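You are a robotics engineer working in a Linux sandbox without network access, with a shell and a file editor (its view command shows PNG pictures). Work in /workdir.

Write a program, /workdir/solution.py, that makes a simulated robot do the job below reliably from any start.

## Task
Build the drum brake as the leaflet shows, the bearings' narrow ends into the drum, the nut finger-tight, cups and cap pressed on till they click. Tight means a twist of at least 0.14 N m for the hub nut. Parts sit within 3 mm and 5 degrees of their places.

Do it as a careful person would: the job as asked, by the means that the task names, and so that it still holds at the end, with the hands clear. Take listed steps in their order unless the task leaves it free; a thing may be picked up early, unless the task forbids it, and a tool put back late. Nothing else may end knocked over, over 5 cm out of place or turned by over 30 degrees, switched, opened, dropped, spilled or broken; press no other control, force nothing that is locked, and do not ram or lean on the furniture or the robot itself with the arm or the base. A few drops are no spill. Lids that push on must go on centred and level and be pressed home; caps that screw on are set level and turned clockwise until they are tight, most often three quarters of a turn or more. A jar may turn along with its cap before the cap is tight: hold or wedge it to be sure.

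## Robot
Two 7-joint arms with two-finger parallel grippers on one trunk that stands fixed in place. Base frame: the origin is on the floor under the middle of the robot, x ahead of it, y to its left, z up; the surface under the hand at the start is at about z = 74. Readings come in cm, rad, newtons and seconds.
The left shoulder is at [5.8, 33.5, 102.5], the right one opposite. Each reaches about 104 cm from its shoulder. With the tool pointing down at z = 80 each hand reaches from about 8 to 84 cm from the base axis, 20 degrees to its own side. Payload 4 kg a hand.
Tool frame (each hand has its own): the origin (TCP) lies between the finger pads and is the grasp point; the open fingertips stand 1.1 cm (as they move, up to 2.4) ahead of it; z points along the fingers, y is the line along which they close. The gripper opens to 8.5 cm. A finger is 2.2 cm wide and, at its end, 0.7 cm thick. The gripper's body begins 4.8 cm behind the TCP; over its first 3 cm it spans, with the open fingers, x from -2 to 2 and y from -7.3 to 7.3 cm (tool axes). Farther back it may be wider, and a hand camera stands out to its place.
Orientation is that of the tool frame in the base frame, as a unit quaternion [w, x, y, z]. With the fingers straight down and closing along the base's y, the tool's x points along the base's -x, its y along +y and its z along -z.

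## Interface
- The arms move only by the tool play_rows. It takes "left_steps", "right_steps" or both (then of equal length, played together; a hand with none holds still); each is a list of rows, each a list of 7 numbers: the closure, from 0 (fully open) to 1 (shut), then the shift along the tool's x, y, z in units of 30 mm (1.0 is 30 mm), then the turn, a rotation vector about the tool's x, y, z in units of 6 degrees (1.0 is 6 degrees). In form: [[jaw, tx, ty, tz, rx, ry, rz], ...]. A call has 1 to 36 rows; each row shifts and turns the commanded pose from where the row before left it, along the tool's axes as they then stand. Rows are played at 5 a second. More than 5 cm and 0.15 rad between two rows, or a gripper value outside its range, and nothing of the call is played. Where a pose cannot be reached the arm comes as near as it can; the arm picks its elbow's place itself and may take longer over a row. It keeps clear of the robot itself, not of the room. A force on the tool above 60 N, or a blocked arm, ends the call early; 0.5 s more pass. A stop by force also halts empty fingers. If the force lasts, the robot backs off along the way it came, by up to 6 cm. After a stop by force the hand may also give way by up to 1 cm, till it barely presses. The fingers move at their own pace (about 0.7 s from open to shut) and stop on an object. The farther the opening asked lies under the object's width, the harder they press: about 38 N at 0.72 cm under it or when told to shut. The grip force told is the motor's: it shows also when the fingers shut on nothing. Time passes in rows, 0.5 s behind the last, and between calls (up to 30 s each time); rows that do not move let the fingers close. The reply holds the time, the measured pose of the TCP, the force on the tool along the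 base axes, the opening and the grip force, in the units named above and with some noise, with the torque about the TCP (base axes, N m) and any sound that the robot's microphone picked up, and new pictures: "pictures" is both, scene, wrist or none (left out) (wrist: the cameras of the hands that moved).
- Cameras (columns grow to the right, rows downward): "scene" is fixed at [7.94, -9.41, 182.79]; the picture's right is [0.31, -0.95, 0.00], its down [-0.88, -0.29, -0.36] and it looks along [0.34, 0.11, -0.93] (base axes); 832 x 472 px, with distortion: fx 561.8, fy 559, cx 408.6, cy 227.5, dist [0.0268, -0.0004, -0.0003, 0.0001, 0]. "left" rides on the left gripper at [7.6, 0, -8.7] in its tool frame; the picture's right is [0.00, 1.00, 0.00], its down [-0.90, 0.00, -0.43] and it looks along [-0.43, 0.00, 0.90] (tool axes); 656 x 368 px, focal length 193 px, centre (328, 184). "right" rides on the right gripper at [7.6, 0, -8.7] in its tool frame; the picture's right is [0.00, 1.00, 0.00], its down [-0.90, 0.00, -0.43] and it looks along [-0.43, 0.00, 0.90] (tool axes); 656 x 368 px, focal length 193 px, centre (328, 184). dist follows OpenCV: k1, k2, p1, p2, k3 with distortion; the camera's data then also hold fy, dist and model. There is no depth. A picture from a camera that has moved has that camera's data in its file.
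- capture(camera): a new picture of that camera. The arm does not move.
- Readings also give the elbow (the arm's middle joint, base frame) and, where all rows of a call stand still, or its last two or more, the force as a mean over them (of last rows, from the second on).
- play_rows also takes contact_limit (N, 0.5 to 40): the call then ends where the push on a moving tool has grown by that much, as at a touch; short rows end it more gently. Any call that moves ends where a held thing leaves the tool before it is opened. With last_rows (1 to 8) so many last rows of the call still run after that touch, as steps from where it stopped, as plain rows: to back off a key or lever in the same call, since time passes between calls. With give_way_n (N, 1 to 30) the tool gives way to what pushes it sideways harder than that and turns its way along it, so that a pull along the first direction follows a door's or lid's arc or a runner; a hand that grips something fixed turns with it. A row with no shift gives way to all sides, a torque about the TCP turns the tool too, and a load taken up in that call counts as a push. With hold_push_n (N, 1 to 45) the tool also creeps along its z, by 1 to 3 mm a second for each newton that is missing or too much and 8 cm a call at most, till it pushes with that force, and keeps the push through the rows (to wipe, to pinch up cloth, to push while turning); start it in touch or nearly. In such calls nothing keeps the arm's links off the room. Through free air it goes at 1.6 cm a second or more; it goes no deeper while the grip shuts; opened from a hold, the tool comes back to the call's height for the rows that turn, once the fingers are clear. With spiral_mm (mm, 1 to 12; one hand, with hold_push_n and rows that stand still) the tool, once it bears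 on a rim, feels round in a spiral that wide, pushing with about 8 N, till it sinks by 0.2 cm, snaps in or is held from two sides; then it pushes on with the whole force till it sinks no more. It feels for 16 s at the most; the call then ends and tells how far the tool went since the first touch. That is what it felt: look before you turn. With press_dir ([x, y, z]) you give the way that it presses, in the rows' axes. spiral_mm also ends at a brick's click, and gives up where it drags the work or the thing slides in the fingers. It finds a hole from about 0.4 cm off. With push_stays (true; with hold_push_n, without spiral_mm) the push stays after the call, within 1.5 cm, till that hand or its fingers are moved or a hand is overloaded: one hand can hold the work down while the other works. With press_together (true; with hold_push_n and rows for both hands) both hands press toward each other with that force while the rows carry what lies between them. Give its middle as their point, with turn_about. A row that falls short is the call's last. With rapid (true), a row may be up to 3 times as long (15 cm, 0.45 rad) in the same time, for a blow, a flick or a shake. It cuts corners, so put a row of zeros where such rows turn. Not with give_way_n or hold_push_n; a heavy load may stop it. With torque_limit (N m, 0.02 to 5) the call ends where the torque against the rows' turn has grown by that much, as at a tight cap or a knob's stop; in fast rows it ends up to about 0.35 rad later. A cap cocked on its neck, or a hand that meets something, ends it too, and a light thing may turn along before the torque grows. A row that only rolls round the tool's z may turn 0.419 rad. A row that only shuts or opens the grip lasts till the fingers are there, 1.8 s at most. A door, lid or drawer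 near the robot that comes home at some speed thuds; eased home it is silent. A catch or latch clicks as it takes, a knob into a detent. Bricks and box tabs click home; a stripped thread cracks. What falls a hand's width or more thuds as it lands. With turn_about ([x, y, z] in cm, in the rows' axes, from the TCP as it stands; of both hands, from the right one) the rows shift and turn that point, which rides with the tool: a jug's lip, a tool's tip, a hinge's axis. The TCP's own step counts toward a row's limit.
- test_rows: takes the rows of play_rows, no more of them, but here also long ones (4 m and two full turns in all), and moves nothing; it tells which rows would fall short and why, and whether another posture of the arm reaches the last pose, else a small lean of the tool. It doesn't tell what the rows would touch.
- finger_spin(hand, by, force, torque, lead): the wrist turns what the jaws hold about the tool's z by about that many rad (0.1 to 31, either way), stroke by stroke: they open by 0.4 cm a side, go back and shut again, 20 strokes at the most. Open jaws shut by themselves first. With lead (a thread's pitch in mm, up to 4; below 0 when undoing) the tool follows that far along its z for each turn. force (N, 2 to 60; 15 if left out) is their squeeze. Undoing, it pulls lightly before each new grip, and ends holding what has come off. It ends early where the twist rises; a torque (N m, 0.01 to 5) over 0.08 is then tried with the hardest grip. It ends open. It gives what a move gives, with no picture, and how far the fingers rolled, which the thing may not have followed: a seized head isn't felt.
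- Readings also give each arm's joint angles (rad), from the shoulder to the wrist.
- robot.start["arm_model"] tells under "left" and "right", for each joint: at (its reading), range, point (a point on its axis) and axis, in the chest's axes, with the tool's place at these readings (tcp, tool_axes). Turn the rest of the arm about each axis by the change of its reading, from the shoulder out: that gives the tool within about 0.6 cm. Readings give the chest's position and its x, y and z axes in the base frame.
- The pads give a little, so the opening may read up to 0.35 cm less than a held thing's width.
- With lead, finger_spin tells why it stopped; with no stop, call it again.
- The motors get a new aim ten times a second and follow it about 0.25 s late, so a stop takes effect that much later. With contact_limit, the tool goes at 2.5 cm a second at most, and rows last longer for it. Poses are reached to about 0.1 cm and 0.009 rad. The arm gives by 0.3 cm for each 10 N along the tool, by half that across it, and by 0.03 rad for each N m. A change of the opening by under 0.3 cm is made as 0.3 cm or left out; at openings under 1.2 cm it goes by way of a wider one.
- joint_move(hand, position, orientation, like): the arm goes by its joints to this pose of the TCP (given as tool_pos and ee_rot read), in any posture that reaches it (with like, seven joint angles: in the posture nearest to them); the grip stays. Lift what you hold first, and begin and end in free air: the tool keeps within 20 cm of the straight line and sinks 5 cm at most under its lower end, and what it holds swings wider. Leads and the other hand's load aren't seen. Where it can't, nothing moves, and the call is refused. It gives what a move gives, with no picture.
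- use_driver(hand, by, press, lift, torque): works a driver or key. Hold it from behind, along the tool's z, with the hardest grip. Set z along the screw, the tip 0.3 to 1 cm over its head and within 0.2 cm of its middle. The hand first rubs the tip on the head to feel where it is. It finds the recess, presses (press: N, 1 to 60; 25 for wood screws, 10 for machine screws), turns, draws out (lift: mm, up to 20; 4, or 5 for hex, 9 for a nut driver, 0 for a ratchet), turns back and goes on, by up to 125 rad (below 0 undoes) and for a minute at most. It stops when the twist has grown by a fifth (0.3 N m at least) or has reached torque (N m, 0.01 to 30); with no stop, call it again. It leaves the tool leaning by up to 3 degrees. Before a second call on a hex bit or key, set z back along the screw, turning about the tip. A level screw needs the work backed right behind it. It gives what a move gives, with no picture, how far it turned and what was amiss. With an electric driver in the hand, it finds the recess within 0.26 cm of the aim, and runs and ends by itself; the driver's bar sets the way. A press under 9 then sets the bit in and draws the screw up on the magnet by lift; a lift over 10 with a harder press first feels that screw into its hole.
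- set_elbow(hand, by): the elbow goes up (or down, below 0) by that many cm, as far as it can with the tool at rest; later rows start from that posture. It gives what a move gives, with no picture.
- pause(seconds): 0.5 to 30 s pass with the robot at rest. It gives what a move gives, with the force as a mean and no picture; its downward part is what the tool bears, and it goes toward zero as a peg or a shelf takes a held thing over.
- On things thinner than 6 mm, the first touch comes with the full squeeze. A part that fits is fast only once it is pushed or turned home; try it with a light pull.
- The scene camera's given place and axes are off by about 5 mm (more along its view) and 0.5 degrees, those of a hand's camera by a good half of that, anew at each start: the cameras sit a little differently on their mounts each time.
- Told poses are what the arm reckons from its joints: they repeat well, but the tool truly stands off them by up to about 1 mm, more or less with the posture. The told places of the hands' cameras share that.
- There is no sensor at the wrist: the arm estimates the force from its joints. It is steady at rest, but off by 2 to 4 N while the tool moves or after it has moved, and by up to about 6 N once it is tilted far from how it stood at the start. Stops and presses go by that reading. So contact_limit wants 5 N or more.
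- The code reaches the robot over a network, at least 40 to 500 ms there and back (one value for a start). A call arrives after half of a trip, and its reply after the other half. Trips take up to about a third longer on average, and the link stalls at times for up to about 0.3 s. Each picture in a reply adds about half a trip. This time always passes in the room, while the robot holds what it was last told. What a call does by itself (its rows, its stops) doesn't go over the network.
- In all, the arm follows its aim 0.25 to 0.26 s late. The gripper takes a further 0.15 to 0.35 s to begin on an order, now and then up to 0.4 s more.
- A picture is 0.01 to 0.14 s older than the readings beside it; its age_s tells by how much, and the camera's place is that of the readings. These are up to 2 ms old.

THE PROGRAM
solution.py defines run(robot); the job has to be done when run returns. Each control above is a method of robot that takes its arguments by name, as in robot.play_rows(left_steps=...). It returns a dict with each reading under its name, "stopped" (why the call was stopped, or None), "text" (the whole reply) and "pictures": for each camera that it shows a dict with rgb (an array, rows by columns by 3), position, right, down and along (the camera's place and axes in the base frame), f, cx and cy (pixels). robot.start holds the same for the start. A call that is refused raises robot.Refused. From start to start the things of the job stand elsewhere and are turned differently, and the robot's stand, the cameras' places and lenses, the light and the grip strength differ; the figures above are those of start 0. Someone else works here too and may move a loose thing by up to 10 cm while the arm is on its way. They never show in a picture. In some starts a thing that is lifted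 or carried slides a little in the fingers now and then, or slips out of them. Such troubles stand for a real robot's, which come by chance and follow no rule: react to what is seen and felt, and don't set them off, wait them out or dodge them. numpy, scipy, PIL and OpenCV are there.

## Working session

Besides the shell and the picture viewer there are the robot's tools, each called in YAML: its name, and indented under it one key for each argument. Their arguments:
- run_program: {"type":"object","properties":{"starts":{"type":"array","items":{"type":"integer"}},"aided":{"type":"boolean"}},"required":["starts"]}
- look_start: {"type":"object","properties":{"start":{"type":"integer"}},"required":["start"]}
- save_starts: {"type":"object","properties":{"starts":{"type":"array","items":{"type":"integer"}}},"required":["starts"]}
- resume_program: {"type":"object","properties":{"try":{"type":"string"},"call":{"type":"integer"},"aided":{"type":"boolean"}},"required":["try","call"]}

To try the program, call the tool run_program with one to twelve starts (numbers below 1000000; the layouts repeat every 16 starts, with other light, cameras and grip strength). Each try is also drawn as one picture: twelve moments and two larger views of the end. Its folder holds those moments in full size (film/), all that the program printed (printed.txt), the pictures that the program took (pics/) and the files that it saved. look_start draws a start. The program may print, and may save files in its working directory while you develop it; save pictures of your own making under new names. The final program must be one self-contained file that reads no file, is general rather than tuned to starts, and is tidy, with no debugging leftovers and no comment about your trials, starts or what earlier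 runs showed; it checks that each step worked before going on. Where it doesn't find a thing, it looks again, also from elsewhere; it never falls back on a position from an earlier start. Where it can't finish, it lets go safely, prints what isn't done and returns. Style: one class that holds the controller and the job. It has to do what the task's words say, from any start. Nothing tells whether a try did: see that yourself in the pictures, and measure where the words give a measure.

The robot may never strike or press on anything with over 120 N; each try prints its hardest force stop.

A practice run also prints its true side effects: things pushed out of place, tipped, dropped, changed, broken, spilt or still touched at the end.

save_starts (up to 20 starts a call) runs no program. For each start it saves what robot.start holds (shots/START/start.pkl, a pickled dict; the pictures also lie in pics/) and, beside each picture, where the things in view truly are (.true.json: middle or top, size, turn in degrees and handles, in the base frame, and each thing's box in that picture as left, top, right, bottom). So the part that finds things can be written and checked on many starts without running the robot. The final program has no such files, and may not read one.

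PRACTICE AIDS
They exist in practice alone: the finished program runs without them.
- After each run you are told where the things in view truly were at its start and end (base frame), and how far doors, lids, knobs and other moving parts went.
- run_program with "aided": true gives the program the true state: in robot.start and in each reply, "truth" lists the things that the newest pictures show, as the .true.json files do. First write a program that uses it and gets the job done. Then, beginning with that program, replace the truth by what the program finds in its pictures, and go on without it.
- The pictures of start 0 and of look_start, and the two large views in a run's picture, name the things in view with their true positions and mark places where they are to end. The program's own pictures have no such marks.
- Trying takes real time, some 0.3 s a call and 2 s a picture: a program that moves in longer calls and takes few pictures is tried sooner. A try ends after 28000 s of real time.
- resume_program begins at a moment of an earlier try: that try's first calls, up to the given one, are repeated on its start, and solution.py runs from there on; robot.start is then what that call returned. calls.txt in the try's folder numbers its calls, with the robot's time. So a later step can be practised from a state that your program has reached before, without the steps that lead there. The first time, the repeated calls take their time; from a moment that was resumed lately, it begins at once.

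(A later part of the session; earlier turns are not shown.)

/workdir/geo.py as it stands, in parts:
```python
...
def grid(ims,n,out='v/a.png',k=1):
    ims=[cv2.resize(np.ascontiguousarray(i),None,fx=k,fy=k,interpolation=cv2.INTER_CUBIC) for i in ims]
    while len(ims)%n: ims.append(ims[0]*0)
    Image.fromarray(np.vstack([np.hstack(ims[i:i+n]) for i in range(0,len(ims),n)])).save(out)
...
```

```bash
cd /workdir && cat geo.py show.sh ex4.py; ls shots/0 shots/0/pics; cat shots/0/pics/*scene*.true.json | head -80
```

```text
import numpy as np, cv2, pickle, json
from PIL import Image
def ray(c,uv):
    uv=np.atleast_2d(np.array(uv,float))
    if 'dist' in c:
        K=np.array([[c['f'],0,c['cx']],[0,c.get('fy',c['f']),c['cy']],[0,0,1]])
        n=cv2.undistortPoints(uv[:,None,:],K,np.array(c['dist'],float))[:,0]
    else: n=(uv-[c['cx'],c['cy']])/c['f']
    return n[:,:1]*np.array(c['right'])+n[:,1:]*np.array(c['down'])+np.array(c['along'])
def onz(c,uv,z):
    d=ray(c,uv);p=np.array(c['position']);return p+d*((z-p[2])/d[:,2:])
def tri(obs):
    A=np.zeros((3,3));b=np.zeros(3)
    for c,uv in obs:
        d=ray(c,uv)[0];d/=np.linalg.norm(d);M=np.eye(3)-np.outer(d,d);A+=M;b+=M@np.array(c['position'])
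    return np.linalg.solve(A,b)
def proj(c,P):
    P=np.array(P,float)-np.array(c['position'])
    z=P@np.array(c['along']);x=P@np.array(c['right'])/z;y=P@np.array(c['down'])/z
    if 'dist' in c:
        k1,k2,p1,p2,k3=c['dist'];r=x*x+y*y;s=1+k1*r+k2*r*r+k3*r**3
        x,y=x*s+2*p1*x*y+p2*(r+2*x*x),y*s+p1*(r+2*y*y)+2*p2*x*y
    return np.stack([c['cx']+c['f']*x,c['cy']+c.get('fy',c['f'])*y],-1)
np.set_printoptions(precision=3,suppress=True,linewidth=160)
def snap(run,name):
    import glob
    return pickle.load(open(glob.glob(f'runs/{run:03d}_*/snap_{name}.pkl')[0],'rb'))
def grid(ims,n,out='v/a.png',k=1):
    ims=[cv2.resize(np.ascontiguousarray(i),None,fx=k,fy=k,interpolation=cv2.INTER_CUBIC) for i in ims]
    while len(ims)%n: ims.append(ims[0]*0)
    Image.fromarray(np.vstack([np.hstack(ims[i:i+n]) for i in range(0,len(ims),n)])).save(out)
def gam(i,g=.7): return np.clip(255*(i/255.)**g,0,255).astype('uint8')
def crop(c,P,w,h=None):
    h=h or w;u,v=np.round(proj(c,P)).astype(int)
    return cv2.getRectSubPix(c['rgb'],(w,h),(u-.5,v-.5))
#!/bin/bash
# compact print of a run's output
sed -E "s/'name': '[a-z -]*', //; s/'size': \[[^]]*\], //; s/'centre': //; s/, 'foot_top_z'//; s/([0-9]\.[0-9]{2})[0-9]+/\1/g; s/ +/ /g; s/\[ /[/g; s/ \]/]/g; s/'//g; s/, /,/g" runs/$1*/printed.txt
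def run(robot):
    s=B(robot);R='right'
    P,t=s.tru('large bearing',np.zeros(3));s.seat=P
    s.gap[R]=6
    for tips,cmd,dy in ((.15,0,0),(.15,0,15),(0.0,0,0),(0.05,4.35,0),(0.05,4.35,15),(.15,0,7)):
        yaw=wrap(t['yaw'],90)+dy
        G=upright(*P[:2,3],74+tips+tip_reach(4.45),yaw)
        s.travel(R,shift(z=2)@G,0);s.move(R,(G,.5));g=s.grip(R,cmd);print('LB',tips,cmd,dy,'z',s.pose(R)[2,3]-G[2,3],g,s.state['right_grip_force'],s.state['right_wrist_force'])
        s.move(R,(shift(z=1.2)@G,.4));o=[s.state['right_finger_gap']]
        for i in range(4): s.move(R,still=4,free=False);o.append(s.state['right_finger_gap'])
        s.look(R,'lb');print('   ',o,s.state['right_grip_force'],s.tru('large bearing',np.zeros(3))[1])
        s.grip(R,6);s.look(R,'lb');P,t=s.tru('large bearing',np.zeros(3))
    P,t=s.tru('drum',np.zeros(3),s.truth0);s.gap[R]=7.5;G=P@grasp_of(KINDS['drum'])
    s.travel(R,shift(z=4)@G,88);s.look(R,'d');P,t=s.tru('drum',np.zeros(3));G=P@grasp_of(KINDS['drum']);s.move(R,shift(z=3)@G,(G,.5),contact_limit=10);print('DRUM',s.grip(R,0),s.state['right_grip_force'])
    def rep(n):
        s.look(R,'d');t=s.tru('drum',np.zeros(3))[1];print('  ',n,'tool',round(s.pose(R)[2,3]-G[2,3],2),'drum',round(t['centre'][2]-77.33,2),t['tilt'],s.state['right_wrist_force'],s.state['right_finger_gap'],s.state['right_grip_force'],s.state['time_s'])
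    s.move(R,(shift(z=2.5)@G,.3),free=False);rep('lift')
    s.move(R,still=20,free=False);rep('wait')
    for st in (.5,1,2,4):
        s.move(R,(shift(z=6.5)@G,st),free=False);rep(f'up {st}')
        if s.state['right_finger_gap']<5: break
        s.move(R,(shift(z=2.5)@G,st),free=False)
    s.move(R,(shift(z=.2)@G,.3),free=False) if s.state['right_finger_gap']>5 else 0
    s.grip(R,7.5);s.move(R,shift(z=8)@G)
shots/0:
pics
start.pkl

shots/0/pics:
000_left.json
000_left.png
000_left.true.json
000_right.json
000_right.png
000_right.true.json
000_scene.json
000_scene.png
000_scene.true.json
{"time_s": 0.0, "things": [{"name": "wheel cylinder", "centre": [39.5, -9.4, 75.8], "size": [5.3, 2.3, 3.6], "yaw": -76.0, "tilt": 0, "foot_top_z": [74.0, 77.6], "box": [449, 277, 476, 291]}, {"name": "lined shoe", "centre": [54.0, 18.6, 75.5], "size": [6.1, 15.6, 3.0], "yaw": 86.0, "tilt": 0, "foot_top_z": [74.0, 77.0], "box": [336, 152, 382, 218]}, {"name": "hold-down spring", "centre": [39.8, 8.1, 74.5], "size": [1.4, 1.3, 1.1], "yaw": -81.0, "tilt": 0, "foot_top_z": [74.0, 75.1], "box": [375, 253, 383, 262]}, {"name": "lined shoe", "centre": [51.7, 31.3, 75.5], "size": [6.1, 15.6, 3.0], "yaw": 73.0, "tilt": 0, "foot_top_z": [74.0, 77.0], "box": [272, 149, 325, 209]}, {"name": "hold-down spring", "centre": [34.3, 6.8, 74.5], "size": [1.4, 1.3, 1.1], "yaw": -65.0, "tilt": 0, "foot_top_z": [74.0, 75.1], "box": [373, 281, 379, 288]}, {"name": "adjuster strut", "centre": [32.0, 27.8, 74.8], "size": [12.8, 1.6, 1.6], "yaw": -109.0, "tilt": 0, "foot_top_z": [74.0, 75.6], "box": [250, 244, 299, 284]}, {"name": "return spring", "centre": [39.4, 19.0, 74.6], "size": [12.8, 1.4, 1.2], "yaw": -86.0, "tilt": 0, "foot_top_z": [74.0, 75.2], "box": [298, 234, 359, 254]}, {"name": "large bearing",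 "centre": [33.4, -22.0, 74.7], "size": [4.6, 4.6, 1.5], "yaw": -86.0, "tilt": 0, "foot_top_z": [74.0, 75.5], "box": [504, 322, 527, 346]}, {"name": "hub drum", "centre": [55.9, -21.2, 77.3], "size": [19.3, 19.3, 6.7], "yaw": -87.0, "tilt": 0, "foot_top_z": [74.0, 80.7], "box": [492, 185, 592, 275]}, {"name": "small bearing", "centre": [40.6, -24.5, 74.6], "size": [4.0, 4.0, 1.3], "yaw": -88.0, "tilt": 0, "foot_top_z": [74.0, 75.3], "box": [528, 293, 548, 312]}, {"name": "thrust washer", "centre": [41.4, -38.0, 75.3], "size": [3.6, 3.4, 0.3], "yaw": -117.0, "tilt": 0, "foot_top_z": [75.2, 75.5], "box": [599, 311, 618, 329]}, {"name": "spring cup", "centre": [43.0, -2.0, 74.4], "size": [1.8, 1.8, 0.8], "yaw": -60.0, "tilt": 0, "foot_top_z": [74.0, 74.8], "box": [427, 253, 436, 263]}, {"name": "spring cup", "centre": [39.9, -15.6, 74.4], "size": [1.8, 1.8, 0.8], "yaw": -88.0, "tilt": 0, "foot_top_z": [74.0, 74.8], "box": [487, 287, 497, 297]}, {"name": "hub nut", "centre": [34.8, -32.0, 74.6], "size": [2.4, 2.8, 1.3], "yaw": -75.0, "tilt": 0, "foot_top_z": [74.0, 75.3], "box": [562, 335, 577, 351]}, {"name": "grease cap", "centre": [52.3, -41.2, 75.9], "size": [5.5, 5.5, 3.8], "yaw": -101.0, "tilt": 0, "foot_top_z": [74.0, 77.8], "box": [618, 257, 653, 288]}, {"name": "washer rest", "centre": [41.4, -38.0, 74.6], "size": [3.2, 3.0, 1.2], "yaw": -117.0, "tilt": 0, "foot_top_z": [74.0, 75.2], "box": [595, 309, 619, 332]}]}
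```

View /workdir/start0/pics/000_scene.png

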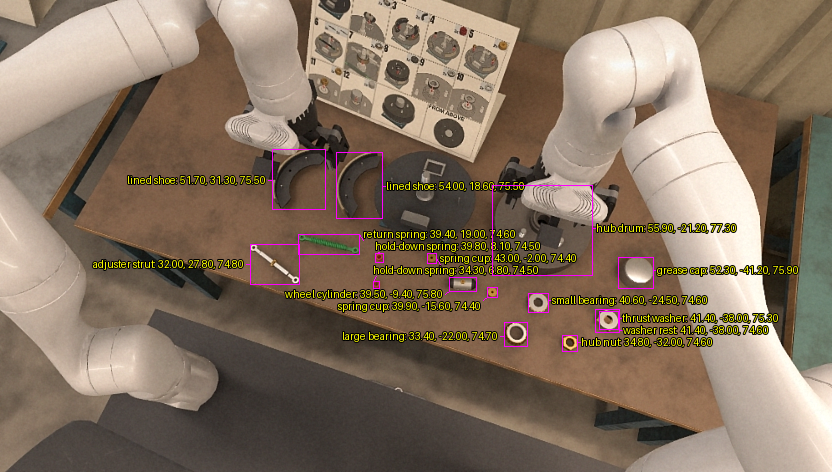

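```bash
cd /workdir && ls v && ./show.sh 004 | cut -c1-220 | head -220
```

```text
a.png
b.png
c.png
scenes0.png
scenes1.png
cal left 0.50 0.69 [8.05 -0.00 -8.89 -20.02 -20.09 88.37] [54.05 3.06 79.05 0. 0. 0.05] [-0.01 0.01 0.00 -0.00 -0.01 0.02 0.03 0.00 0.01 -0.02 0.01 -0.06 0.02 -0.02 0.02]
cal right 0.50 0.70 [7.86 0.11 -9.06 -19.62 -19.58 88.16] [53.93 3.02 78.91 0. 0. 0.09] [-0.03 -0.02 -0.01 -0.01 -0.00 -0.01 0.02 0.01 0.03 0.01 -0.01 -0.01 0.00 0.02 0.01]
PICK wheel cylinder right
 seen-truth [0.09 -0.03 0.00 -0. -0. 0.35] sup 0.55
 down-seen [0.00 -0.00 0.00 0. 0. -0.25] sup 0.58
 gripped F [0.1,0.3,0.6] M [-0.11,0.16,0.08] gap 5.32 35.7 part-seat [0.00 -0.00 0.00 0. 0. -0.25] t 56.4
 lifted change [-0.00 -0.00 -0.00 -0.01 0.26 -0.24] sup 0.59 {[39.5,-9.4,77.3],yaw: -76.0,tilt: 0: [75.5,79.1]}
 lifted F [-0.5,-0.5,-1.6] M [-0.01,0.15,-0.01] gap 5.32 35.5 part-seat [-0.02 0.03 1.51 -0.01 0.26 -0.50] t 58.5
 hover change [-0.02 -0.00 0.00 0.05 0.64 0.16] sup 0.61 {[60.4,3.0,81.8],yaw: -90.0,tilt: 0: [80.0,83.6]}
 plate change [-0.02 -0.00 -0.01 -0. 0. 0.01] sup 0.77
 aligned F [0.7,-1.3,-1.4] M [0.15,0.25,0.13] gap 5.32 35.7 part-seat [0.07 0.05 0.86 0.16 -0.15 -0.10] t 64.6
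 >> stopped in row 12 (right hand): the force on the tool changed by as much as was asked; the commanded pose now lies on the rows line,as far along as the tool got ["stopped in row 12 (right hand): the force on the tool
 lowered F [-0.6,0.3,0.6] M [-0.09,0.01,0.09] gap 5.32 36.3 part-seat [0.01 0.02 0.12 0.05 -0.03 -0.10] t 67.9
 truth {[60.4,3.0,80.8],yaw: -90.0,tilt: 1: [79.0,82.6]}
 open F [-0.4,0.6,0.2] M [-0.11,0.03,0.08] gap 6.07 0.0 part-seat t 70.8
 RESULT [-0.02 0.04 0.07 -0.45 1.97 -0.24] sup 0.58 seat [60.34 3.03 78.91] {[60.4,3.0,80.8],yaw: -90.0,tilt: 0: [79.0,82.6]}
PICK shoe left
 seen-truth [0.03 0.09 0.00 0. 0. -0.30] sup 0.77
 down-seen [0.00 -0.00 -0.00 0. 0. 0.01] sup 0.75
 gripped F [1.1,-2.0,-0.2] M [0.09,0.24,0.24] gap 0.77 37.8 part-seat [0.00 -0.00 -0.00 0. 0. 0.01] t 89.0
 lifted change [0.03 -0.00 0. -0.12 0.08 1.13] sup 0.75 {[54.0,18.6,77.0],yaw: 87.0,tilt: 0: [75.5,78.5]}
 lifted F [1.6,-0.8,-3.4] M [0.13,0.16,-0.13] gap 0.77 37.8 part-seat [-0.02 0.01 1.49 -0.00 0.20 1.14] t 91.0
 >> stopped in row 5 (left hand): the held thing left the tool; the commanded pose is now the measured one [stopped in row 5 (left hand): the held thing left the tool; the commanded pose is now the measured one] [stopped
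 hover change [0.05 0.07 0.00 -0.09 -0.37 0.66] sup 0.04 {[55.7,20.2,75.5],yaw: 105.0,tilt: 0: [74.0,77.0]}
 plate change [0.05 -0.00 -0.13 0. -0. -0.01] sup 0.68
 aligned F [0.9,-0.5,3.5] M [0.03,0.12,0.26] gap 0.0 30.1 part-seat [-0.03 -0.00 3.39 -0.20 0.06 -0.12] t 95.8
 lowered F [0.4,0.9,-0.1] M [-0.18,0.04,0.16] gap 0.0 30.3 part-seat [-0.04 0.04 -0.23 -0.09 0.06 -0.12] t 100.8
 truth {[55.7,20.2,75.5],yaw: 105.0,tilt: 0: [74.0,77.0]}
 open F [-1.2,3.6,4.3] M [0.01,-0.05,-0.02] gap 1.43 0.0 part-seat t 103.7
 RESULT [0.03 0.01 -0.20 0.06 0.89 1.08] sup 0.05 seat [54.04 10.06 79.05] {[55.7,20.2,75.5],yaw: 105.0,tilt: 0: [74.0,77.0]}
PICK shoe left
 seen-truth [0.03 0.11 -0.00 0. 0. -0.50] sup 0.78
 down-seen [-0.01 0.01 -0.00 0. 0. 0.21] sup 0.77
 gripped F [0.7,-0.6,1.9] M [0.11,0.49,-0.01] gap 0.77 37.9 part-seat [-0.01 0.01 -0.00 0. 0. 0.21] t 116.2
 lifted change [-0.05 0.05 -0.00 0.20 0.31 -0.3] sup 0.74 {[51.7,31.4,77.0],yaw: 73.0,tilt: 0: [75.5,78.5]}
 lifted F [-0.4,-1.3,-1.8] M [0.07,0.01,0.02] gap 0.77 37.9 part-seat [-0.02 0.07 1.50 0.20 0.31 -0.08] t 118.2
 hover change [-0.00 0.00 0.01 -0.01 0.04 -0.01] sup 0.68 {[54.1,-2.8,84.2],yaw: -90.0,tilt: 0: [82.6,85.7]}
 plate change [-0.01 0.01 -0.09 -0. 0. 0.03] sup 0.69
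 aligned F [0.4,0.0,-1.8] M [-0.1,0.0,0.2] gap 0.77 37.8 part-seat [-0.02 -0.00 3.39 -0.02 0.09 -0.08] t 127.6
 >> stopped in row 17 (left hand): the force on the tool changed by as much as was asked; the commanded pose now lies on the rows line,as far along as the tool got ["stopped in row 17 (left hand): the force on the tool c
 lowered F [0.9,-1.8,0.7] M [0.32,0.25,0.31] gap 0.77 37.8 part-seat [-0.04 0.01 1.06 -0.02 0.09 -0.08] t 131.6
 truth {[54.0,-2.8,81.5],yaw: -90.0,tilt: 0: [80.0,83.0]}
 >> stopped in row 5 (left hand): it sank and bears again,or is held from two sides; the commanded pose is now the measured one [the left tool went since the first touch: [-0.15,0.02,0.02],stopped in row 5 (left hand): i
 spiral F [2.2,-1.1,-3.3] M [0.11,0.37,0.07] gap 0.77 37.2 part-seat [0.04 0.05 1.03 0.66 0.89 0.83] t 138.9
 truth {[53.9,-2.8,81.5],yaw: -89.0,tilt: 1: [79.9,83.1]}
 open F [2.6,-2.6,0.4] M [0.15,0.52,0.13] gap 1.41 0.1 part-seat t 142.1
 RESULT [-0.05 0.06 -0.00 -0.24 0.48 -0.95] sup 0.82 seat [54.05 -3.93 79.05] {[54.1,-2.9,80.5],yaw: -91.0,tilt: 0: [79.0,82.0]}
PICK hold-down spring left
 seen-truth [0.10 0.06 0.00 0. -0. -0.] sup 0.69
 down-seen [-0.04 -0.02 -0. -0. 0. -0.] sup 0.71
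 gripped F [-0.3,-2.4,1.5] M [0.33,-0.11,0.27] gap 1.36 37.9 part-seat [-0.04 -0.02 -0. -0. 0. -0.] t 157.7
 lifted change [0.01 0.05 -0.00 0.02 -0.13 0.] sup 0.51 {[39.8,8.2,76.1],yaw: -81.0,tilt: 0: [75.5,76.6]}
 lifted F [1.0,0.4,-0.8] M [-0.04,0.2,-0.04] gap 1.36 37.9 part-seat [-0.04 0.04 1.49 0.14 -0.13 -0.] t 159.7
 hover change [0.02 0.01 -0.00 -0.07 -0.17 -0.] sup 0.56 {[54.0,-4.0,83.7],yaw: 9.0,tilt: 0: [83.1,84.2]}
 plate change [0.01 -0.07 -0.01 -0. 0. 0.00] sup 0.63
 aligned F [0.7,-1.1,1.3] M [0.15,0.17,0.26] gap 1.36 37.3 part-seat [0.01 -0. 2.18 -0.07 -0.06 -0.14] t 166.7
 >> stopped in row 13 (left hand): the force on the tool changed by as much as was asked; the commanded pose now lies on the rows line,as far along as the tool got ["stopped in row 13 (left hand): the force on the tool c
 lowered F [-0.4,-2.6,0.4] M [0.4,0.04,0.08] gap 1.36 38.0 part-seat [-0.04 -0.06 1.04 -0.07 -0.06 -0.14] t 169.9
 truth {[54.1,-4.1,82.3],yaw: 9.0,tilt: 0: [81.8,82.9]}
 >> stopped in row 5 (left hand): it sank and bears again,or is held from two sides; the commanded pose is now the measured one [the left tool went since the first touch: [0.01,0.38,-1.05],stopped in row 5 (left hand): i
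 spiral F [0.4,-0.8,1.3] M [0.03,0.25,0.1] gap 1.36 38.0 part-seat [0.31 -0.09 -0.01 -0.07 -0.06 -0.14] t 176.6
 truth {[54.1,-3.8,81.3],yaw: 12.0,tilt: 0: [80.7,81.8]}
 open F [0.9,-0.9,0.7] M [0.07,0.27,0.11] gap 2.05 0.0 part-seat t 179.8
 RESULT [-0.00 -0.10 -0.04 -0.04 0.05 -0.] sup 0.48 seat [54.05 -3.93 80.70] {[54.1,-3.8,81.3],yaw: 13.0,tilt: 0: [80.7,81.8]}
PICK hold-down spring left
 seen-truth [0.05 0.01 0. -0. -0. 0.] sup 0.74
 down-seen [-0.04 -0.01 -0.00 0. -0. 0.] sup 0.74
 gripped F [1.2,-0.5,2.3] M [-0.07,0.18,0.14] gap 1.41 37.3 part-seat [-0.04 -0.01 -0.00 0. -0. 0.] t 192.1
 lifted change [0.01 -0.04 -0. 0.03 -0.40 -0.] sup 0.60 {[34.3,6.8,76.1],yaw: -65.0,tilt: 0: [75.5,76.6]}
 lifted F [0.2,-1.2,-1.3] M [0.02,0.09,0.13] gap 1.41 37.1 part-seat [-0.00 -0.04 1.48 0.03 -0.40 -0.] t 194.2
 hover change [0.00 0.00 -0. -0.12 -0.33 -0.] sup 0.57 {[54.1,10.0,83.7],yaw: -35.0,tilt: 1: [83.2,84.3]}
 plate change [-0.01 0.02 -0.06 0. 0. -0.04] sup 0.74
 aligned F [-0.2,-1.8,0.2] M [0.2,-0.02,0.18] gap 1.41 37.3 part-seat [-0.04 -0.04 2.15 0.09 0.09 -0.01] t 199.8
 lowered F [1.9,-3.2,1.5] M [0.35,0.26,0.15] gap 1.41 37.3 part-seat [-0.07 -0.03 -0.30 0.09 0.09 -0.01] t 204.1
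 truth {[54.1,9.9,80.9],yaw: -35.0,tilt: 1: [80.4,81.5]}
 open F [1.8,-3.2,1.4] M [0.33,0.25,0.14] gap 2.0 0.1 part-seat t 206.9
 RESULT [-0.01 0.01 -0.11 -0.17 0.03 -0.] sup -0.10 seat [54.04 10.06 80.70] {[54.1,9.9,79.6],yaw: -33.0,tilt: 0: [79.0,80.1]}
PICK spring cup left
 seen-truth [0.09 0.01 -0. 0. 0. 0.] sup 0.75
 down-seen [-0.00 -0.02 0.00 0. -0. 0.] sup 0.70
 gripped F [-0.9,1.2,1.4] M [-0.31,-0.16,0.39] gap 1.67 30.8 part-seat [-0.00 -0.02 0.00 0. -0. 0.] t 220.0
 lifted change [0.00 -0.05 0.00 -0.01 0.04 0.] sup 0.52 {[42.9,-2.1,75.9],yaw: -55.0,tilt: 0: [75.5,76.3]}
 lifted F [0.1,-0.6,-0.7] M [0.03,0.15,-0.06] gap 1.67 30.9 part-seat [-0.09 -0.04 1.47 -0.01 0.04 -0.] t 222.0
 hover change [0.00 -0.00 0.00 -0.00 -0.37 -0.] sup 0.78 {[54.0,-4.0,83.5],yaw: 25.0,tilt: 0: [83.0,83.9]}
 plate change [0.03 -0.07 -0.00 0. 0. -0.00] sup 0.60
 aligned F [0.4,-1.3,1.2] M [0.29,-0.04,0.02] gap 1.67 30.8 part-seat [-0.03 -0.01 1.16 -0.16 0.06 -0.09] t 228.6
 >> stopped in row 16 (left hand): the force on the tool changed by as much as was asked; the commanded pose now lies on the rows line,as far along as the tool got ["stopped in row 16 (left hand): the force on the tool c
 lowered F [1.2,-1.8,0.6] M [0.34,0.05,0.13] gap 1.67 30.7 part-seat [0.05 0.00 0.25 0.00 0.06 -0.09] t 232.8
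 truth {[54.0,-4.0,82.4],yaw: 24.0,tilt: 0: [82.0,82.8]}
 >> stopped in row 5 (left hand): it sank and bears again,or is held from two sides; the commanded pose is now the measured one [the left tool went since the first touch: [-0.11,0.08,0.02],stopped in row 5 (left hand): i
 spiral F [0.4,-1.7,3.1] M [0.12,-0.11,0.11] gap 1.67 31.3 part-seat [0.08 0.05 0.25 -1.37 0.79 -0.09] t 240.3
 truth {[54.0,-4.0,82.4],yaw: 24.0,tilt: 1: [82.0,82.8]}
 push 15 F [-2.0,0.1,14.3] M [0.13,-0.02,0.11] gap 1.67 31.1 part-seat [0.03 -0.01 0.20 -1.45 1.03 -0.09] t 243.3
 push 30 F [-5.9,4.0,29.5] M [0.11,0.4,0.15] gap 1.65 31.0 part-seat [-0.01 -0.02 -0.06 -1.29 1.36 -0.09] t 245.5
 eased F [-2.5,-0.1,15.9] M [0.23,0.11,0.3] gap 1.65 30.9 part-seat [-0.00 -0.03 -0.08 -1.70 0.95 -0.09] t 246.4
 open F [0.1,-1.2,1.0] M [0.28,-0.11,0.22] gap 2.49 0.1 part-seat t 248.8
 off aim [-0.09 0.09 1.78 0. -0.32 0.00]
 RESULT [0.00 -0.03 0.23 0.24 -0.77 0.] sup 0.72 seat [54.05 -3.93 81.75] {[54.0,-4.0,82.4],yaw: 23.0,tilt: 0: [82.0,82.8]}
PICK spring cup left
 seen-truth [0.12 0.05 0.00 0. -0. -0.] sup 0.80
 down-seen [-0.02 -0.00 0.00 -0. -0. 0.] sup 0.80
 gripped F [0.1,-1.1,1.0] M [0.28,-0.07,0.36] gap 1.76 33.9 part-seat [-0.02 -0.00 0.00 -0. -0. 0.] t 261.1
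 lifted change [-0.00 0.07 0.00 -0.05 0.08 -0.] sup 0.59 {[39.8,-15.5,75.9],yaw: -89.0,tilt: 0: [75.5,76.3]}
 lifted F [1.6,-1.4,1.3] M [0.21,0.1,-0.08] gap 1.76 33.6 part-seat [-0.04 0.06 1.50 -0.05 0.08 -0.] t 263.1
 hover change [0.00 -0.00 0.00 0.05 -0.37 0.] sup 0.80 {[54.0,10.0,83.4],yaw: -9.0,tilt: 0: [83.0,83.8]}
 plate change [-0.00 0.01 -0.04 0. 0. -0.04] sup 0.72
 aligned F [2.2,-0.6,1.6] M [0.02,0.34,0.41] gap 1.76 34.4 part-seat [-0.02 -0.01 1.08 0.10 -0.31 0.11] t 269.6
 >> stopped in row 15 (left hand): the force on the tool changed by as much as was asked; the commanded pose now lies on the rows line,as far along as the tool got ["stopped in row 15 (left hand): the force on the tool c
 lowered F [0.3,-1.8,1.3] M [0.15,-0.07,0.21] gap 1.76 33.4 part-seat [-0.02 -0.01 0.28 0.34 -0.07 0.11] t 273.1
 truth {[54.0,10.0,82.4],yaw: -9.0,tilt: 1: [82.0,82.8]}
 >> stopped in row 5 (left hand): it sank and bears again,or is held from two sides; the commanded pose is now the measured one [the left tool went since the first touch: [-0.13,0.03,0.0],stopped in row 5 (left hand): it
 spiral F [0.9,-2.8,0.5] M [0.46,0.13,0.08] gap 1.76 33.0 part-seat [-0.00 0.04 0.26 -0.87 0.33 0.19] t 280.6
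 truth {[54.0,10.0,82.4],yaw: -11.0,tilt: 1: [82.0,82.8]}
 push 15 F [-0.5,-1.4,15.9] M [0.45,0.4,0.38] gap 1.67 30.2 part-seat [-0.06 -0.07 0.08 -1.35 0.49 0.19] t 283.7
 push 30 F [0.0,-1.0,14.5] M [0.1,0.34,0.15] gap 1.65 28.8 part-seat [-0.21 -0.11 -2.76 -1.43 0.41 0.11] t 285.9
 eased F [1.2,-2.5,2.1] M [0.05,-0.11,0.19] gap 1.61 27.4 part-seat [-0.14 -0.02 -2.75 -1.35 0.49 0.11] t 286.8
 open F [0.5,-1.3,1.6] M [0.4,0.12,0.19] gap 2.53 0.3 part-seat t 288.8
 off aim [-0.24 0.07 0.83 -0.64 0.16 -0.00]
 RESULT [0.02 0.05 0.30 -0.03 -0.51 -0.] sup 0.79 seat [54.04 10.06 81.75] {[54.0,10.0,82.4],yaw: -22.0,tilt: 0: [82.0,82.8]}
PICK strut left
 seen-truth [-0.00 0.03 0.01 0. -0. -0.16] sup 0.71
 down-seen [0.01 -0.01 -0.00 -0. 0. -0.10] sup 0.69
 gripped F [1.1,-0.6,2.1] M [0.12,0.17,0.11] gap 0.88 37.5 part-seat [0.01 -0.01 -0.00 -0. 0. -0.10] t 300.9
 lifted change [0.00 0.00 0.00 -0.12 0.17 0.03] sup 0.67 {[32.0,27.8,76.3],yaw: -109.0,tilt: 1: [75.5,77.1]}
 lifted F [1.1,0.1,-2.5] M [0.12,0.18,-0.06] gap 0.88 37.9 part-seat [0.04 0.06 1.48 0.06 0.04 -0.07] t 302.9
 hover change [0.00 -0.00 0.00 0.04 0.92 0.03] sup 0.69 {[58.1,3.0,83.2],yaw: -90.0,tilt: 1: [82.4,84.0]}
 plate change [0.02 -0.00 -0.04 0. 0. 0.03] sup 0.74
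 aligned F [2.1,-1.0,-1.0] M [0.22,0.35,0.23] gap 0.88 37.7 part-seat [-0.03 0.06 1.65 -0.19 0.07 0.25] t 309.2
 lowered F [1.7,-2.7,3.4] M [0.4,0.37,0.43] gap 0.88 37.6 part-seat [0.06 -0.06 -0.02 -0.27 -0.33 0.08] t 313.0
 truth {[58.1,2.9,81.4],yaw: -90.0,tilt: 3: [80.3,82.4]}
 open F [0.7,-1.7,0.7] M [-0.09,0.43,0.1] gap 1.47 0.1 part-seat t 315.9
 RESULT [0.03 -0.08 0.00 2.01 -2.89 -1.02] sup 0.58 seat [58.10 3.06 80.60] {[58.1,3.0,80.9],yaw: -92.0,tilt: 16: [78.9,82.8]}
PICK return spring left
 seen-truth [0.01 -0.00 0.01 0. -0. -0.13] sup 0.68
 down-seen [0.01 0.00 0.01 0. 0. 0.00] sup 0.67
 gripped F [0.3,-0.6,3.7] M [0.1,-0.12,0.14] gap 1.21 37.8 part-seat [0.01 0.00 0.01 0. 0. 0.00] t 328.0
 lifted change [0.02 -0.00 0.00 0.33 -0.01 -0.29] sup 0.69 {[39.4,19.0,76.1],yaw: -86.0,tilt: 0: [75.5,76.7]}
 lifted F [0.4,-1.9,0.6] M [0.12,0.1,-0.05] gap 1.21 37.9 part-seat [-0.01 0.01 1.50 0.33 -0.01 -0.28] t 330.0
 hover change [0.00 0.00 0.01 -0.18 -0.04 0.05] sup 0.68 {[49.9,3.0,83.1],yaw: -90.0,tilt: 0: [82.4,83.7]}
 plate change [-0.04 -0.03 -0.04 0. 0. -0.03] sup 0.71
 aligned F [1.5,-1.6,0.0] M [0.31,0.34,0.11] gap 1.21 37.5 part-seat [-0.03 0.04 1.65 0.15 0.10 0.13] t 335.8
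 lowered F [2.5,-1.6,-1.0] M [0.01,0.23,0.24] gap 1.21 38.7 part-seat [0.08 0.01 0.45 0.15 0.10 -0.02] t 339.2
 truth {[50.0,3.0,81.6],yaw: -90.0,tilt: 0: [81.0,82.2]}
 open F [2.4,-1.8,-0.8] M [0.02,0.22,0.25] gap 1.87 0.0 part-seat t 342.3
 RESULT [-0.03 -0.05 0.02 -2.46 -0.25 0.74] sup 0.50 seat [50.00 3.06 80.60] {[49.9,3.0,80.7],yaw: -89.0,tilt: 16: [78.9,82.4]}
PICK large bearing right
 seen-truth [-0.03 0.00 -0.00 -0. -0. 0.] sup 0.64
 down-seen [0.02 0.01 0.00 -0. -0. 0.] sup 0.68
 gripped F [-0.2,-1.8,8.1] M [0.11,0.16,0.14] gap 4.31 37.2 part-seat [0.02 0.01 0.00 -0. -0. 0.] t 359.8
 lifted change [-0.21 0.03 -0.04 0.10 1.08 -0.] sup 0.63 {[33.4,-22.0,75.8],yaw: -95.0,tilt: 0: [75.0,76.5]}
 lifted F [0.9,-0.7,-0.8] M [0.01,0.25,0.0] gap 4.11 31.8 part-seat [-0.21 0.02 1.25 0.11 1.08 -0.11] t 361.9
 hover change [-0.16 -0.01 -0.00 0.18 0.72 -0.] sup 0.28 {[54.2,2.9,88.7],yaw: -75.0,tilt: 2: [87.9,89.5]}
 plate change [-0.03 -0.00 -0.00 0. -0. -0.00] sup 0.71
 aligned F [0.4,-0.8,-1.0] M [0.06,0.06,0.1] gap 3.87 18.5 part-seat [0.00 -0.01 8.34 -0.14 -0.01 -0.05] t 367.8
 >> stopped in row 29 (right hand): the force on the tool changed by as much as was asked; the commanded pose now lies on the rows line,as far along as the tool got ["stopped in row 29 (right hand): the force on the tool
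 lowered F [0.7,-0.7,1.0] M [0.01,0.13,0.14] gap 3.87 18.3 part-seat [-0.00 -0.02 2.3 -0.14 -0.01 -0.05] t 374.2
 truth {[54.2,3.0,82.3],yaw: -75.0,tilt: 7: [81.2,83.4]}
 >> stopped in row 5 (right hand): the held thing left the tool; the commanded pose is now the measured one [the right tool went since the first touch: [-0.34,0.03,-0.43],stopped in row 5 (right hand): the held thing lef
 spiral F [2.2,-0.1,1.8] M [-0.09,-0.07,0.03] gap 3.96 17.5 part-seat [-0.34 0.03 1.88 0.18 -0.13 0.63] t 388.1
 truth {[54.0,3.0,82.1],yaw: -75.0,tilt: 3: [81.2,83.0]}
 open F [1.3,-0.5,0.1] M [-0.12,0.18,0.03] gap 5.19 0.0 part-seat t 391.0
 RESULT [0.03 0.03 -0.06 0.05 -0.48 0.] sup 0.25 seat [53.93 3.02 80.11] {[54.0,3.0,82.1],yaw: -75.0,tilt: 2: [81.2,83.0]}
PICK drum right
 seen-truth [-0.09 0.01 0.01 0. 0. 0.53] sup 0.73
 down-seen [0.01 -0.01 0.01 0. 0. -0.03] sup 0.70
 gripped F [1.0,2.7,0.6] M [-0.33,0.01,-0.19] gap 5.61 37.3 part-seat [0.01 -0.01 0.01 0. 0. -0.03] t 403.4
 off aim [0.25 -0.21 1.09 -0.04 0.4 -0.18]
 lifted change [0.18 -0.08 -0.02 -0.88 -1.64 -0.32] sup 0.29 {[55.7,-21.3,77.4],yaw: -87.0,tilt: 0: [74.0,80.7]}
 lifted F [0.4,-0.5,-23.8] M [-0.14,0.04,0.02] gap 5.61 36.8 part-seat [-0.01 -0.18 0.46 -0.98 -1.18 -0.35] t 405.4
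 >> stopped in row 7 (right hand): the held thing left the tool; the commanded pose is now the measured one [stopped in row 7 (right hand): the held thing left the tool; the commanded pose is now the measured one] [stopp
 hover change [-0.00 -0.01 0.00 -0.02 -0.04 0.30] sup 0.04 {[56.0,-21.6,77.3],yaw: -87.0,tilt: 0: [74.0,80.7]}
 aligned F [0.1,-0.8,1.0] M [0.01,0.11,0.02] gap 4.6 0.0 part-seat [-0.05 -0.02 9.28 0.01 0.03 0.18] t 410.7
 lowered F [0.2,0.6,-0.2] M [-0.27,0.16,0.15] gap 4.6 0.1 part-seat [0.01 -0.08 -0.21 0.01 0.03 0.18] t 420.3
 truth {[56.0,-21.6,77.3],yaw: -87.0,tilt: 0: [74.0,80.7]}
 open F [0.2,0.5,-0.3] M [-0.25,0.16,0.14] gap 6.27 0.1 part-seat t 423.2
 RESULT [-0.00 0.02 -0.03 -0.26 0.33 -1.14] sup 0.03 seat [53.93 3.02 79.21] {[56.0,-21.6,77.3],yaw: -87.0,tilt: 0: [74.0,80.7]}
PICK small bearing right
 seen-truth [-0.08 0.02 -0.00 0. 0. -0.] sup 0.54
 down-seen [0.02 -0.03 0. 0. -0. -0.] sup 0.61
 gripped F [1.1,-0.7,2.6] M [0.01,0.12,0.13] gap 3.92 33.8 part-seat [0.02 -0.03 0. 0. -0. -0.] t 435.9
 lifted change [0.02 0.04 -0.01 -0.10 0.05 -0.] sup 0.47 {[40.5,-24.5,76.1],yaw: -88.0,tilt: 0: [75.4,76.7]}
 lifted F [0.1,-0.6,-0.5] M [0.06,0.0,0.14] gap 3.92 33.8 part-seat [-0.00 0.00 1.43 -0.22 0.16 0.11] t 437.9
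 hover change [0.00 0.01 -0.00 -0.02 -0.31 -0.] sup 0.55 {[54.0,3.1,89.4],yaw: -88.0,tilt: 0: [88.8,90.1]}
 plate change [-0.02 -0.03 -0.00 0. -0. -0.] sup 0.66
 aligned F [0.1,0.4,0.2] M [-0.09,0.07,0.03] gap 3.92 33.7 part-seat [0.00 0.00 4.00 0.09 -0.26 -0.09] t 444.0
 >> stopped in row 12 (right hand): the force on the tool changed by as much as was asked; the commanded pose now lies on the rows line,as far along as the tool got ["stopped in row 12 (right hand): the force on the tool
 lowered F [0.4,-2.6,-0.7] M [0.37,-0.05,0.08] gap 3.92 33.7 part-seat [0.04 0.02 3.14 -0.01 0.31 0.02] t 446.9
 truth {[54.0,3.0,88.4],yaw: -88.0,tilt: 0: [87.8,89.1]}
 open F [0.2,-0.2,-0.4] M [0.0,0.07,0.07] gap 4.6 0.1 part-seat t 449.8
 RESULT [0.01 -0.03 -0.09 0.50 0.78 -0.] sup 0.11 seat [53.93 3.02 84.61] {[54.0,3.0,88.4],yaw: -88.0,tilt: 0: [87.8,89.1]}
PICK washer right
 seen-truth [-0.13 0.01 -0.00 0. 0. 0.] sup 0.79
 down-seen [0.01 -0.01 -0.00 -0. 0. 0.] sup 0.85
 gripped F [0.8,1.7,1.0] M [-0.29,0.23,0.12] gap 3.61 36.7 part-seat [0.01 -0.01 -0.00 -0. 0. 0.] t 462.7
 lifted change [-0.00 0.03 -0.00 -0.06 0.11 -0.] sup 0.71 {[41.4,-38.0,76.8],yaw: -117.0,tilt: 0: [76.6,76.9]}
 lifted F [-0.5,-0.3,1.4] M [-0.05,0.03,0.04] gap 3.61 37.3 part-seat [0.01 0.02 1.44 -0.06 0.11 -0.] t 464.8
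 off aim [0.02 0.16 -0.35 0.06 -0.26 0.13]
 off aim [-0.00 0.14 -0.34 -0.16 -0.14 -0.43]
 hover change [0. -0.01 -0.00 -0.01 0.20 0.] sup 0.53 {[54.0,3.2,89.2],yaw: -83.0,tilt: 0: [89.0,89.3]}
 plate change [-0.11 -0.00 0.02 0. 0. -0.] sup 0.38
 aligned F [-0.3,0.5,12.9] M [0.02,0.02,0.05] gap 3.56 36.5 part-seat [0.11 0.12 2.88 0.49 -0.51 -0.02] t 470.9
 lowered F [1.6,1.0,13.3] M [0.0,0.05,0.09] gap 3.56 36.1 part-seat [0.08 0.01 -0.06 0.26 -0.51 -0.02] t 475.7
 truth {[54.0,3.0,85.9],yaw: -83.0,tilt: 2: [85.7,86.1]}
 open F [0.8,-0.3,0.9] M [-0.05,0.19,0.09] gap 4.25 0.0 part-seat t 479.5
 off aim [0.14 -0.36 0.91 0.53 0.29 0.02]
 RESULT [-0.02 -0.03 -0.07 0.48 -0.62 -0.] sup 0.55 seat [53.93 3.02 85.81] {[54.0,3.0,85.9],yaw: -82.0,tilt: 2: [85.6,86.1]}
PICK nut right
 seen-truth [-0.02 -0.02 -0.00 -0. 0. 0.32] sup 0.80
 down-seen [0.03 0.01 0.00 0. 0. -0.26] sup 0.83
 gripped F [0.0,-1.8,0.8] M [0.07,0.02,0.09] gap 2.4 33.2 part-seat [0.03 0.01 0.00 0. 0. -0.26] t 492.4
 lifted change [-0.00 0.11 0.00 -0.05 -0.13 -0.22] sup 0.71 {[34.7,-31.9,76.2],yaw: -75.0,tilt: 0: [75.5,76.8]}
 lifted F [0.6,-0.7,0.3] M [-0.09,0.18,0.06] gap 2.4 33.5 part-seat [-0.03 0.18 1.51 0.05 -0.15 -0.49] t 494.4
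 hover change [-0.00 0.00 -0.00 -0.05 0.01 0.29] sup 0.54 {[54.0,3.0,89.3],yaw: -90.0,tilt: 0: [88.7,90.0]}
 plate change [-0.12 -0.01 0.01 0. 0. -0.] sup 0.63
 aligned F [0.2,-1.0,0.3] M [0.04,-0.02,0.06] gap 2.4 33.4 part-seat [0.00 0.05 2.30 0.00 0.23 -0.14] t 500.8
 >> stopped in row 13 (right hand): the force on the tool changed by as much as was asked; the commanded pose now lies on the rows line,as far along as the tool got ["stopped in row 13 (right hand): the force on the tool
 lowered F [1.7,-0.5,1.2] M [0.03,0.12,0.14] gap 2.4 33.4 part-seat [0.06 -0.01 1.04 0.00 0.23 -0.14] t 504.1
 truth {[54.0,3.0,87.8],yaw: -90.0,tilt: 0: [87.2,88.5]}
 >> None [fingers rolled: 17.97,strokes: 6] [fingers rolled,strokes]
 spun F [0.4,-0.4,0.3] M [-0.02,0.07,0.08] gap 3.72 0.0 part-seat [0.16 0.08 0.62 -0.28 -0.55 49.24] t 570.5
```

```bash
cd /workdir && ls -la --time-style=full-iso runs/005_start*/ | head -60; python3 -c "
from geo import *
ims=[]
for s in (0,3,7,11):
    st=pickle.load(open(f'shots/{s}/start.pkl','rb'))
    ims+= [st['pictures']['left']['rgb'],st['pictures']['right']['rgb']]
grid(ims,2,'v/a.png')
"
```

```text
runs/005_start0/:
total 1484
drwxr-xr-x 4 agent agent    4096 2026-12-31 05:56:44.737318984 +0000 .
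drwxr-xr-x 9 agent agent    4096 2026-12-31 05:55:06.785314853 +0000 ..
-rw-r--r-- 1 agent agent    1840 1970-01-01 00:00:00.000000000 +0000 calls.txt
drwxr-xr-x 2 agent agent    4096 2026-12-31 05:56:44.725318983 +0000 film
-rw-r--r-- 1 agent agent 1417636 1970-01-01 00:00:00.000000000 +0000 film.png
-rw-r--r-- 1 agent agent   40646 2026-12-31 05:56:33.386886263 +0000 log.pkl
drwxr-xr-x 2 agent agent    4096 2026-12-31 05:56:33.374014824 +0000 pics
-rw-r--r-- 1 agent agent    1882 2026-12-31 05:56:33.401318506 +0000 printed.txt
-rw-r--r-- 1 agent agent   30056 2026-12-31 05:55:06.789435034 +0000 solution.py

runs/005_start1/:
total 1472
drwxr-xr-x 4 agent agent    4096 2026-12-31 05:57:16.189320311 +0000 .
drwxr-xr-x 9 agent agent    4096 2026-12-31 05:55:06.785314853 +0000 ..
-rw-r--r-- 1 agent agent    2088 1970-01-01 00:00:00.000000000 +0000 calls.txt
drwxr-xr-x 2 agent agent    4096 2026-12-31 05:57:16.177320310 +0000 film
-rw-r--r-- 1 agent agent 1397957 1970-01-01 00:00:00.000000000 +0000 film.png
-rw-r--r-- 1 agent agent   48365 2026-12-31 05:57:00.597082525 +0000 log.pkl
drwxr-xr-x 2 agent agent    4096 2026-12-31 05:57:00.583961596 +0000 pics
-rw-r--r-- 1 agent agent    1843 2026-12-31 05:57:00.609319653 +0000 printed.txt
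-rw-r--r-- 1 agent agent   30056 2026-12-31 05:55:06.692872664 +0000 solution.py

runs/005_start2/:
total 1432
drwxr-xr-x 4 agent agent    4096 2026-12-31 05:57:21.981320555 +0000 .
drwxr-xr-x 9 agent agent    4096 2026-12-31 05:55:06.785314853 +0000 ..
-rw-r--r-- 1 agent agent    2092 1970-01-01 00:00:00.000000000 +0000 calls.txt
drwxr-xr-x 2 agent agent    4096 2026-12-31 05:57:21.969320554 +0000 film
-rw-r--r-- 1 agent agent 1359174 1970-01-01 00:00:00.000000000 +0000 film.png
-rw-r--r-- 1 agent agent   48365 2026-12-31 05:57:05.297348437 +0000 log.pkl
drwxr-xr-x 2 agent agent    4096 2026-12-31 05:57:05.285359748 +0000 pics
-rw-r--r-- 1 agent agent    1939 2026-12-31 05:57:05.309319852 +0000 printed.txt
-rw-r--r-- 1 agent agent   30056 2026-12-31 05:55:06.497304155 +0000 solution.py

runs/005_start3/:
total 1460
drwxr-xr-x 4 agent agent    4096 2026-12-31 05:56:44.841318988 +0000 .
drwxr-xr-x 9 agent agent    4096 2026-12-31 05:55:06.785314853 +0000 ..
-rw-r--r-- 1 agent agent    1843 1970-01-01 00:00:00.000000000 +0000 calls.txt
drwxr-xr-x 2 agent agent    4096 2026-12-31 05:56:44.829318988 +0000 film
-rw-r--r-- 1 agent agent 1392645 1970-01-01 00:00:00.000000000 +0000 film.png
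-rw-r--r-- 1 agent agent   40646 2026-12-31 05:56:37.797128257 +0000 log.pkl
drwxr-xr-x 2 agent agent    4096 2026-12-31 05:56:37.785322069 +0000 pics
-rw-r--r-- 1 agent agent    1902 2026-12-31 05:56:37.809318692 +0000 printed.txt
-rw-r--r-- 1 agent agent   30056 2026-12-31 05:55:06.492064941 +0000 solution.py
```

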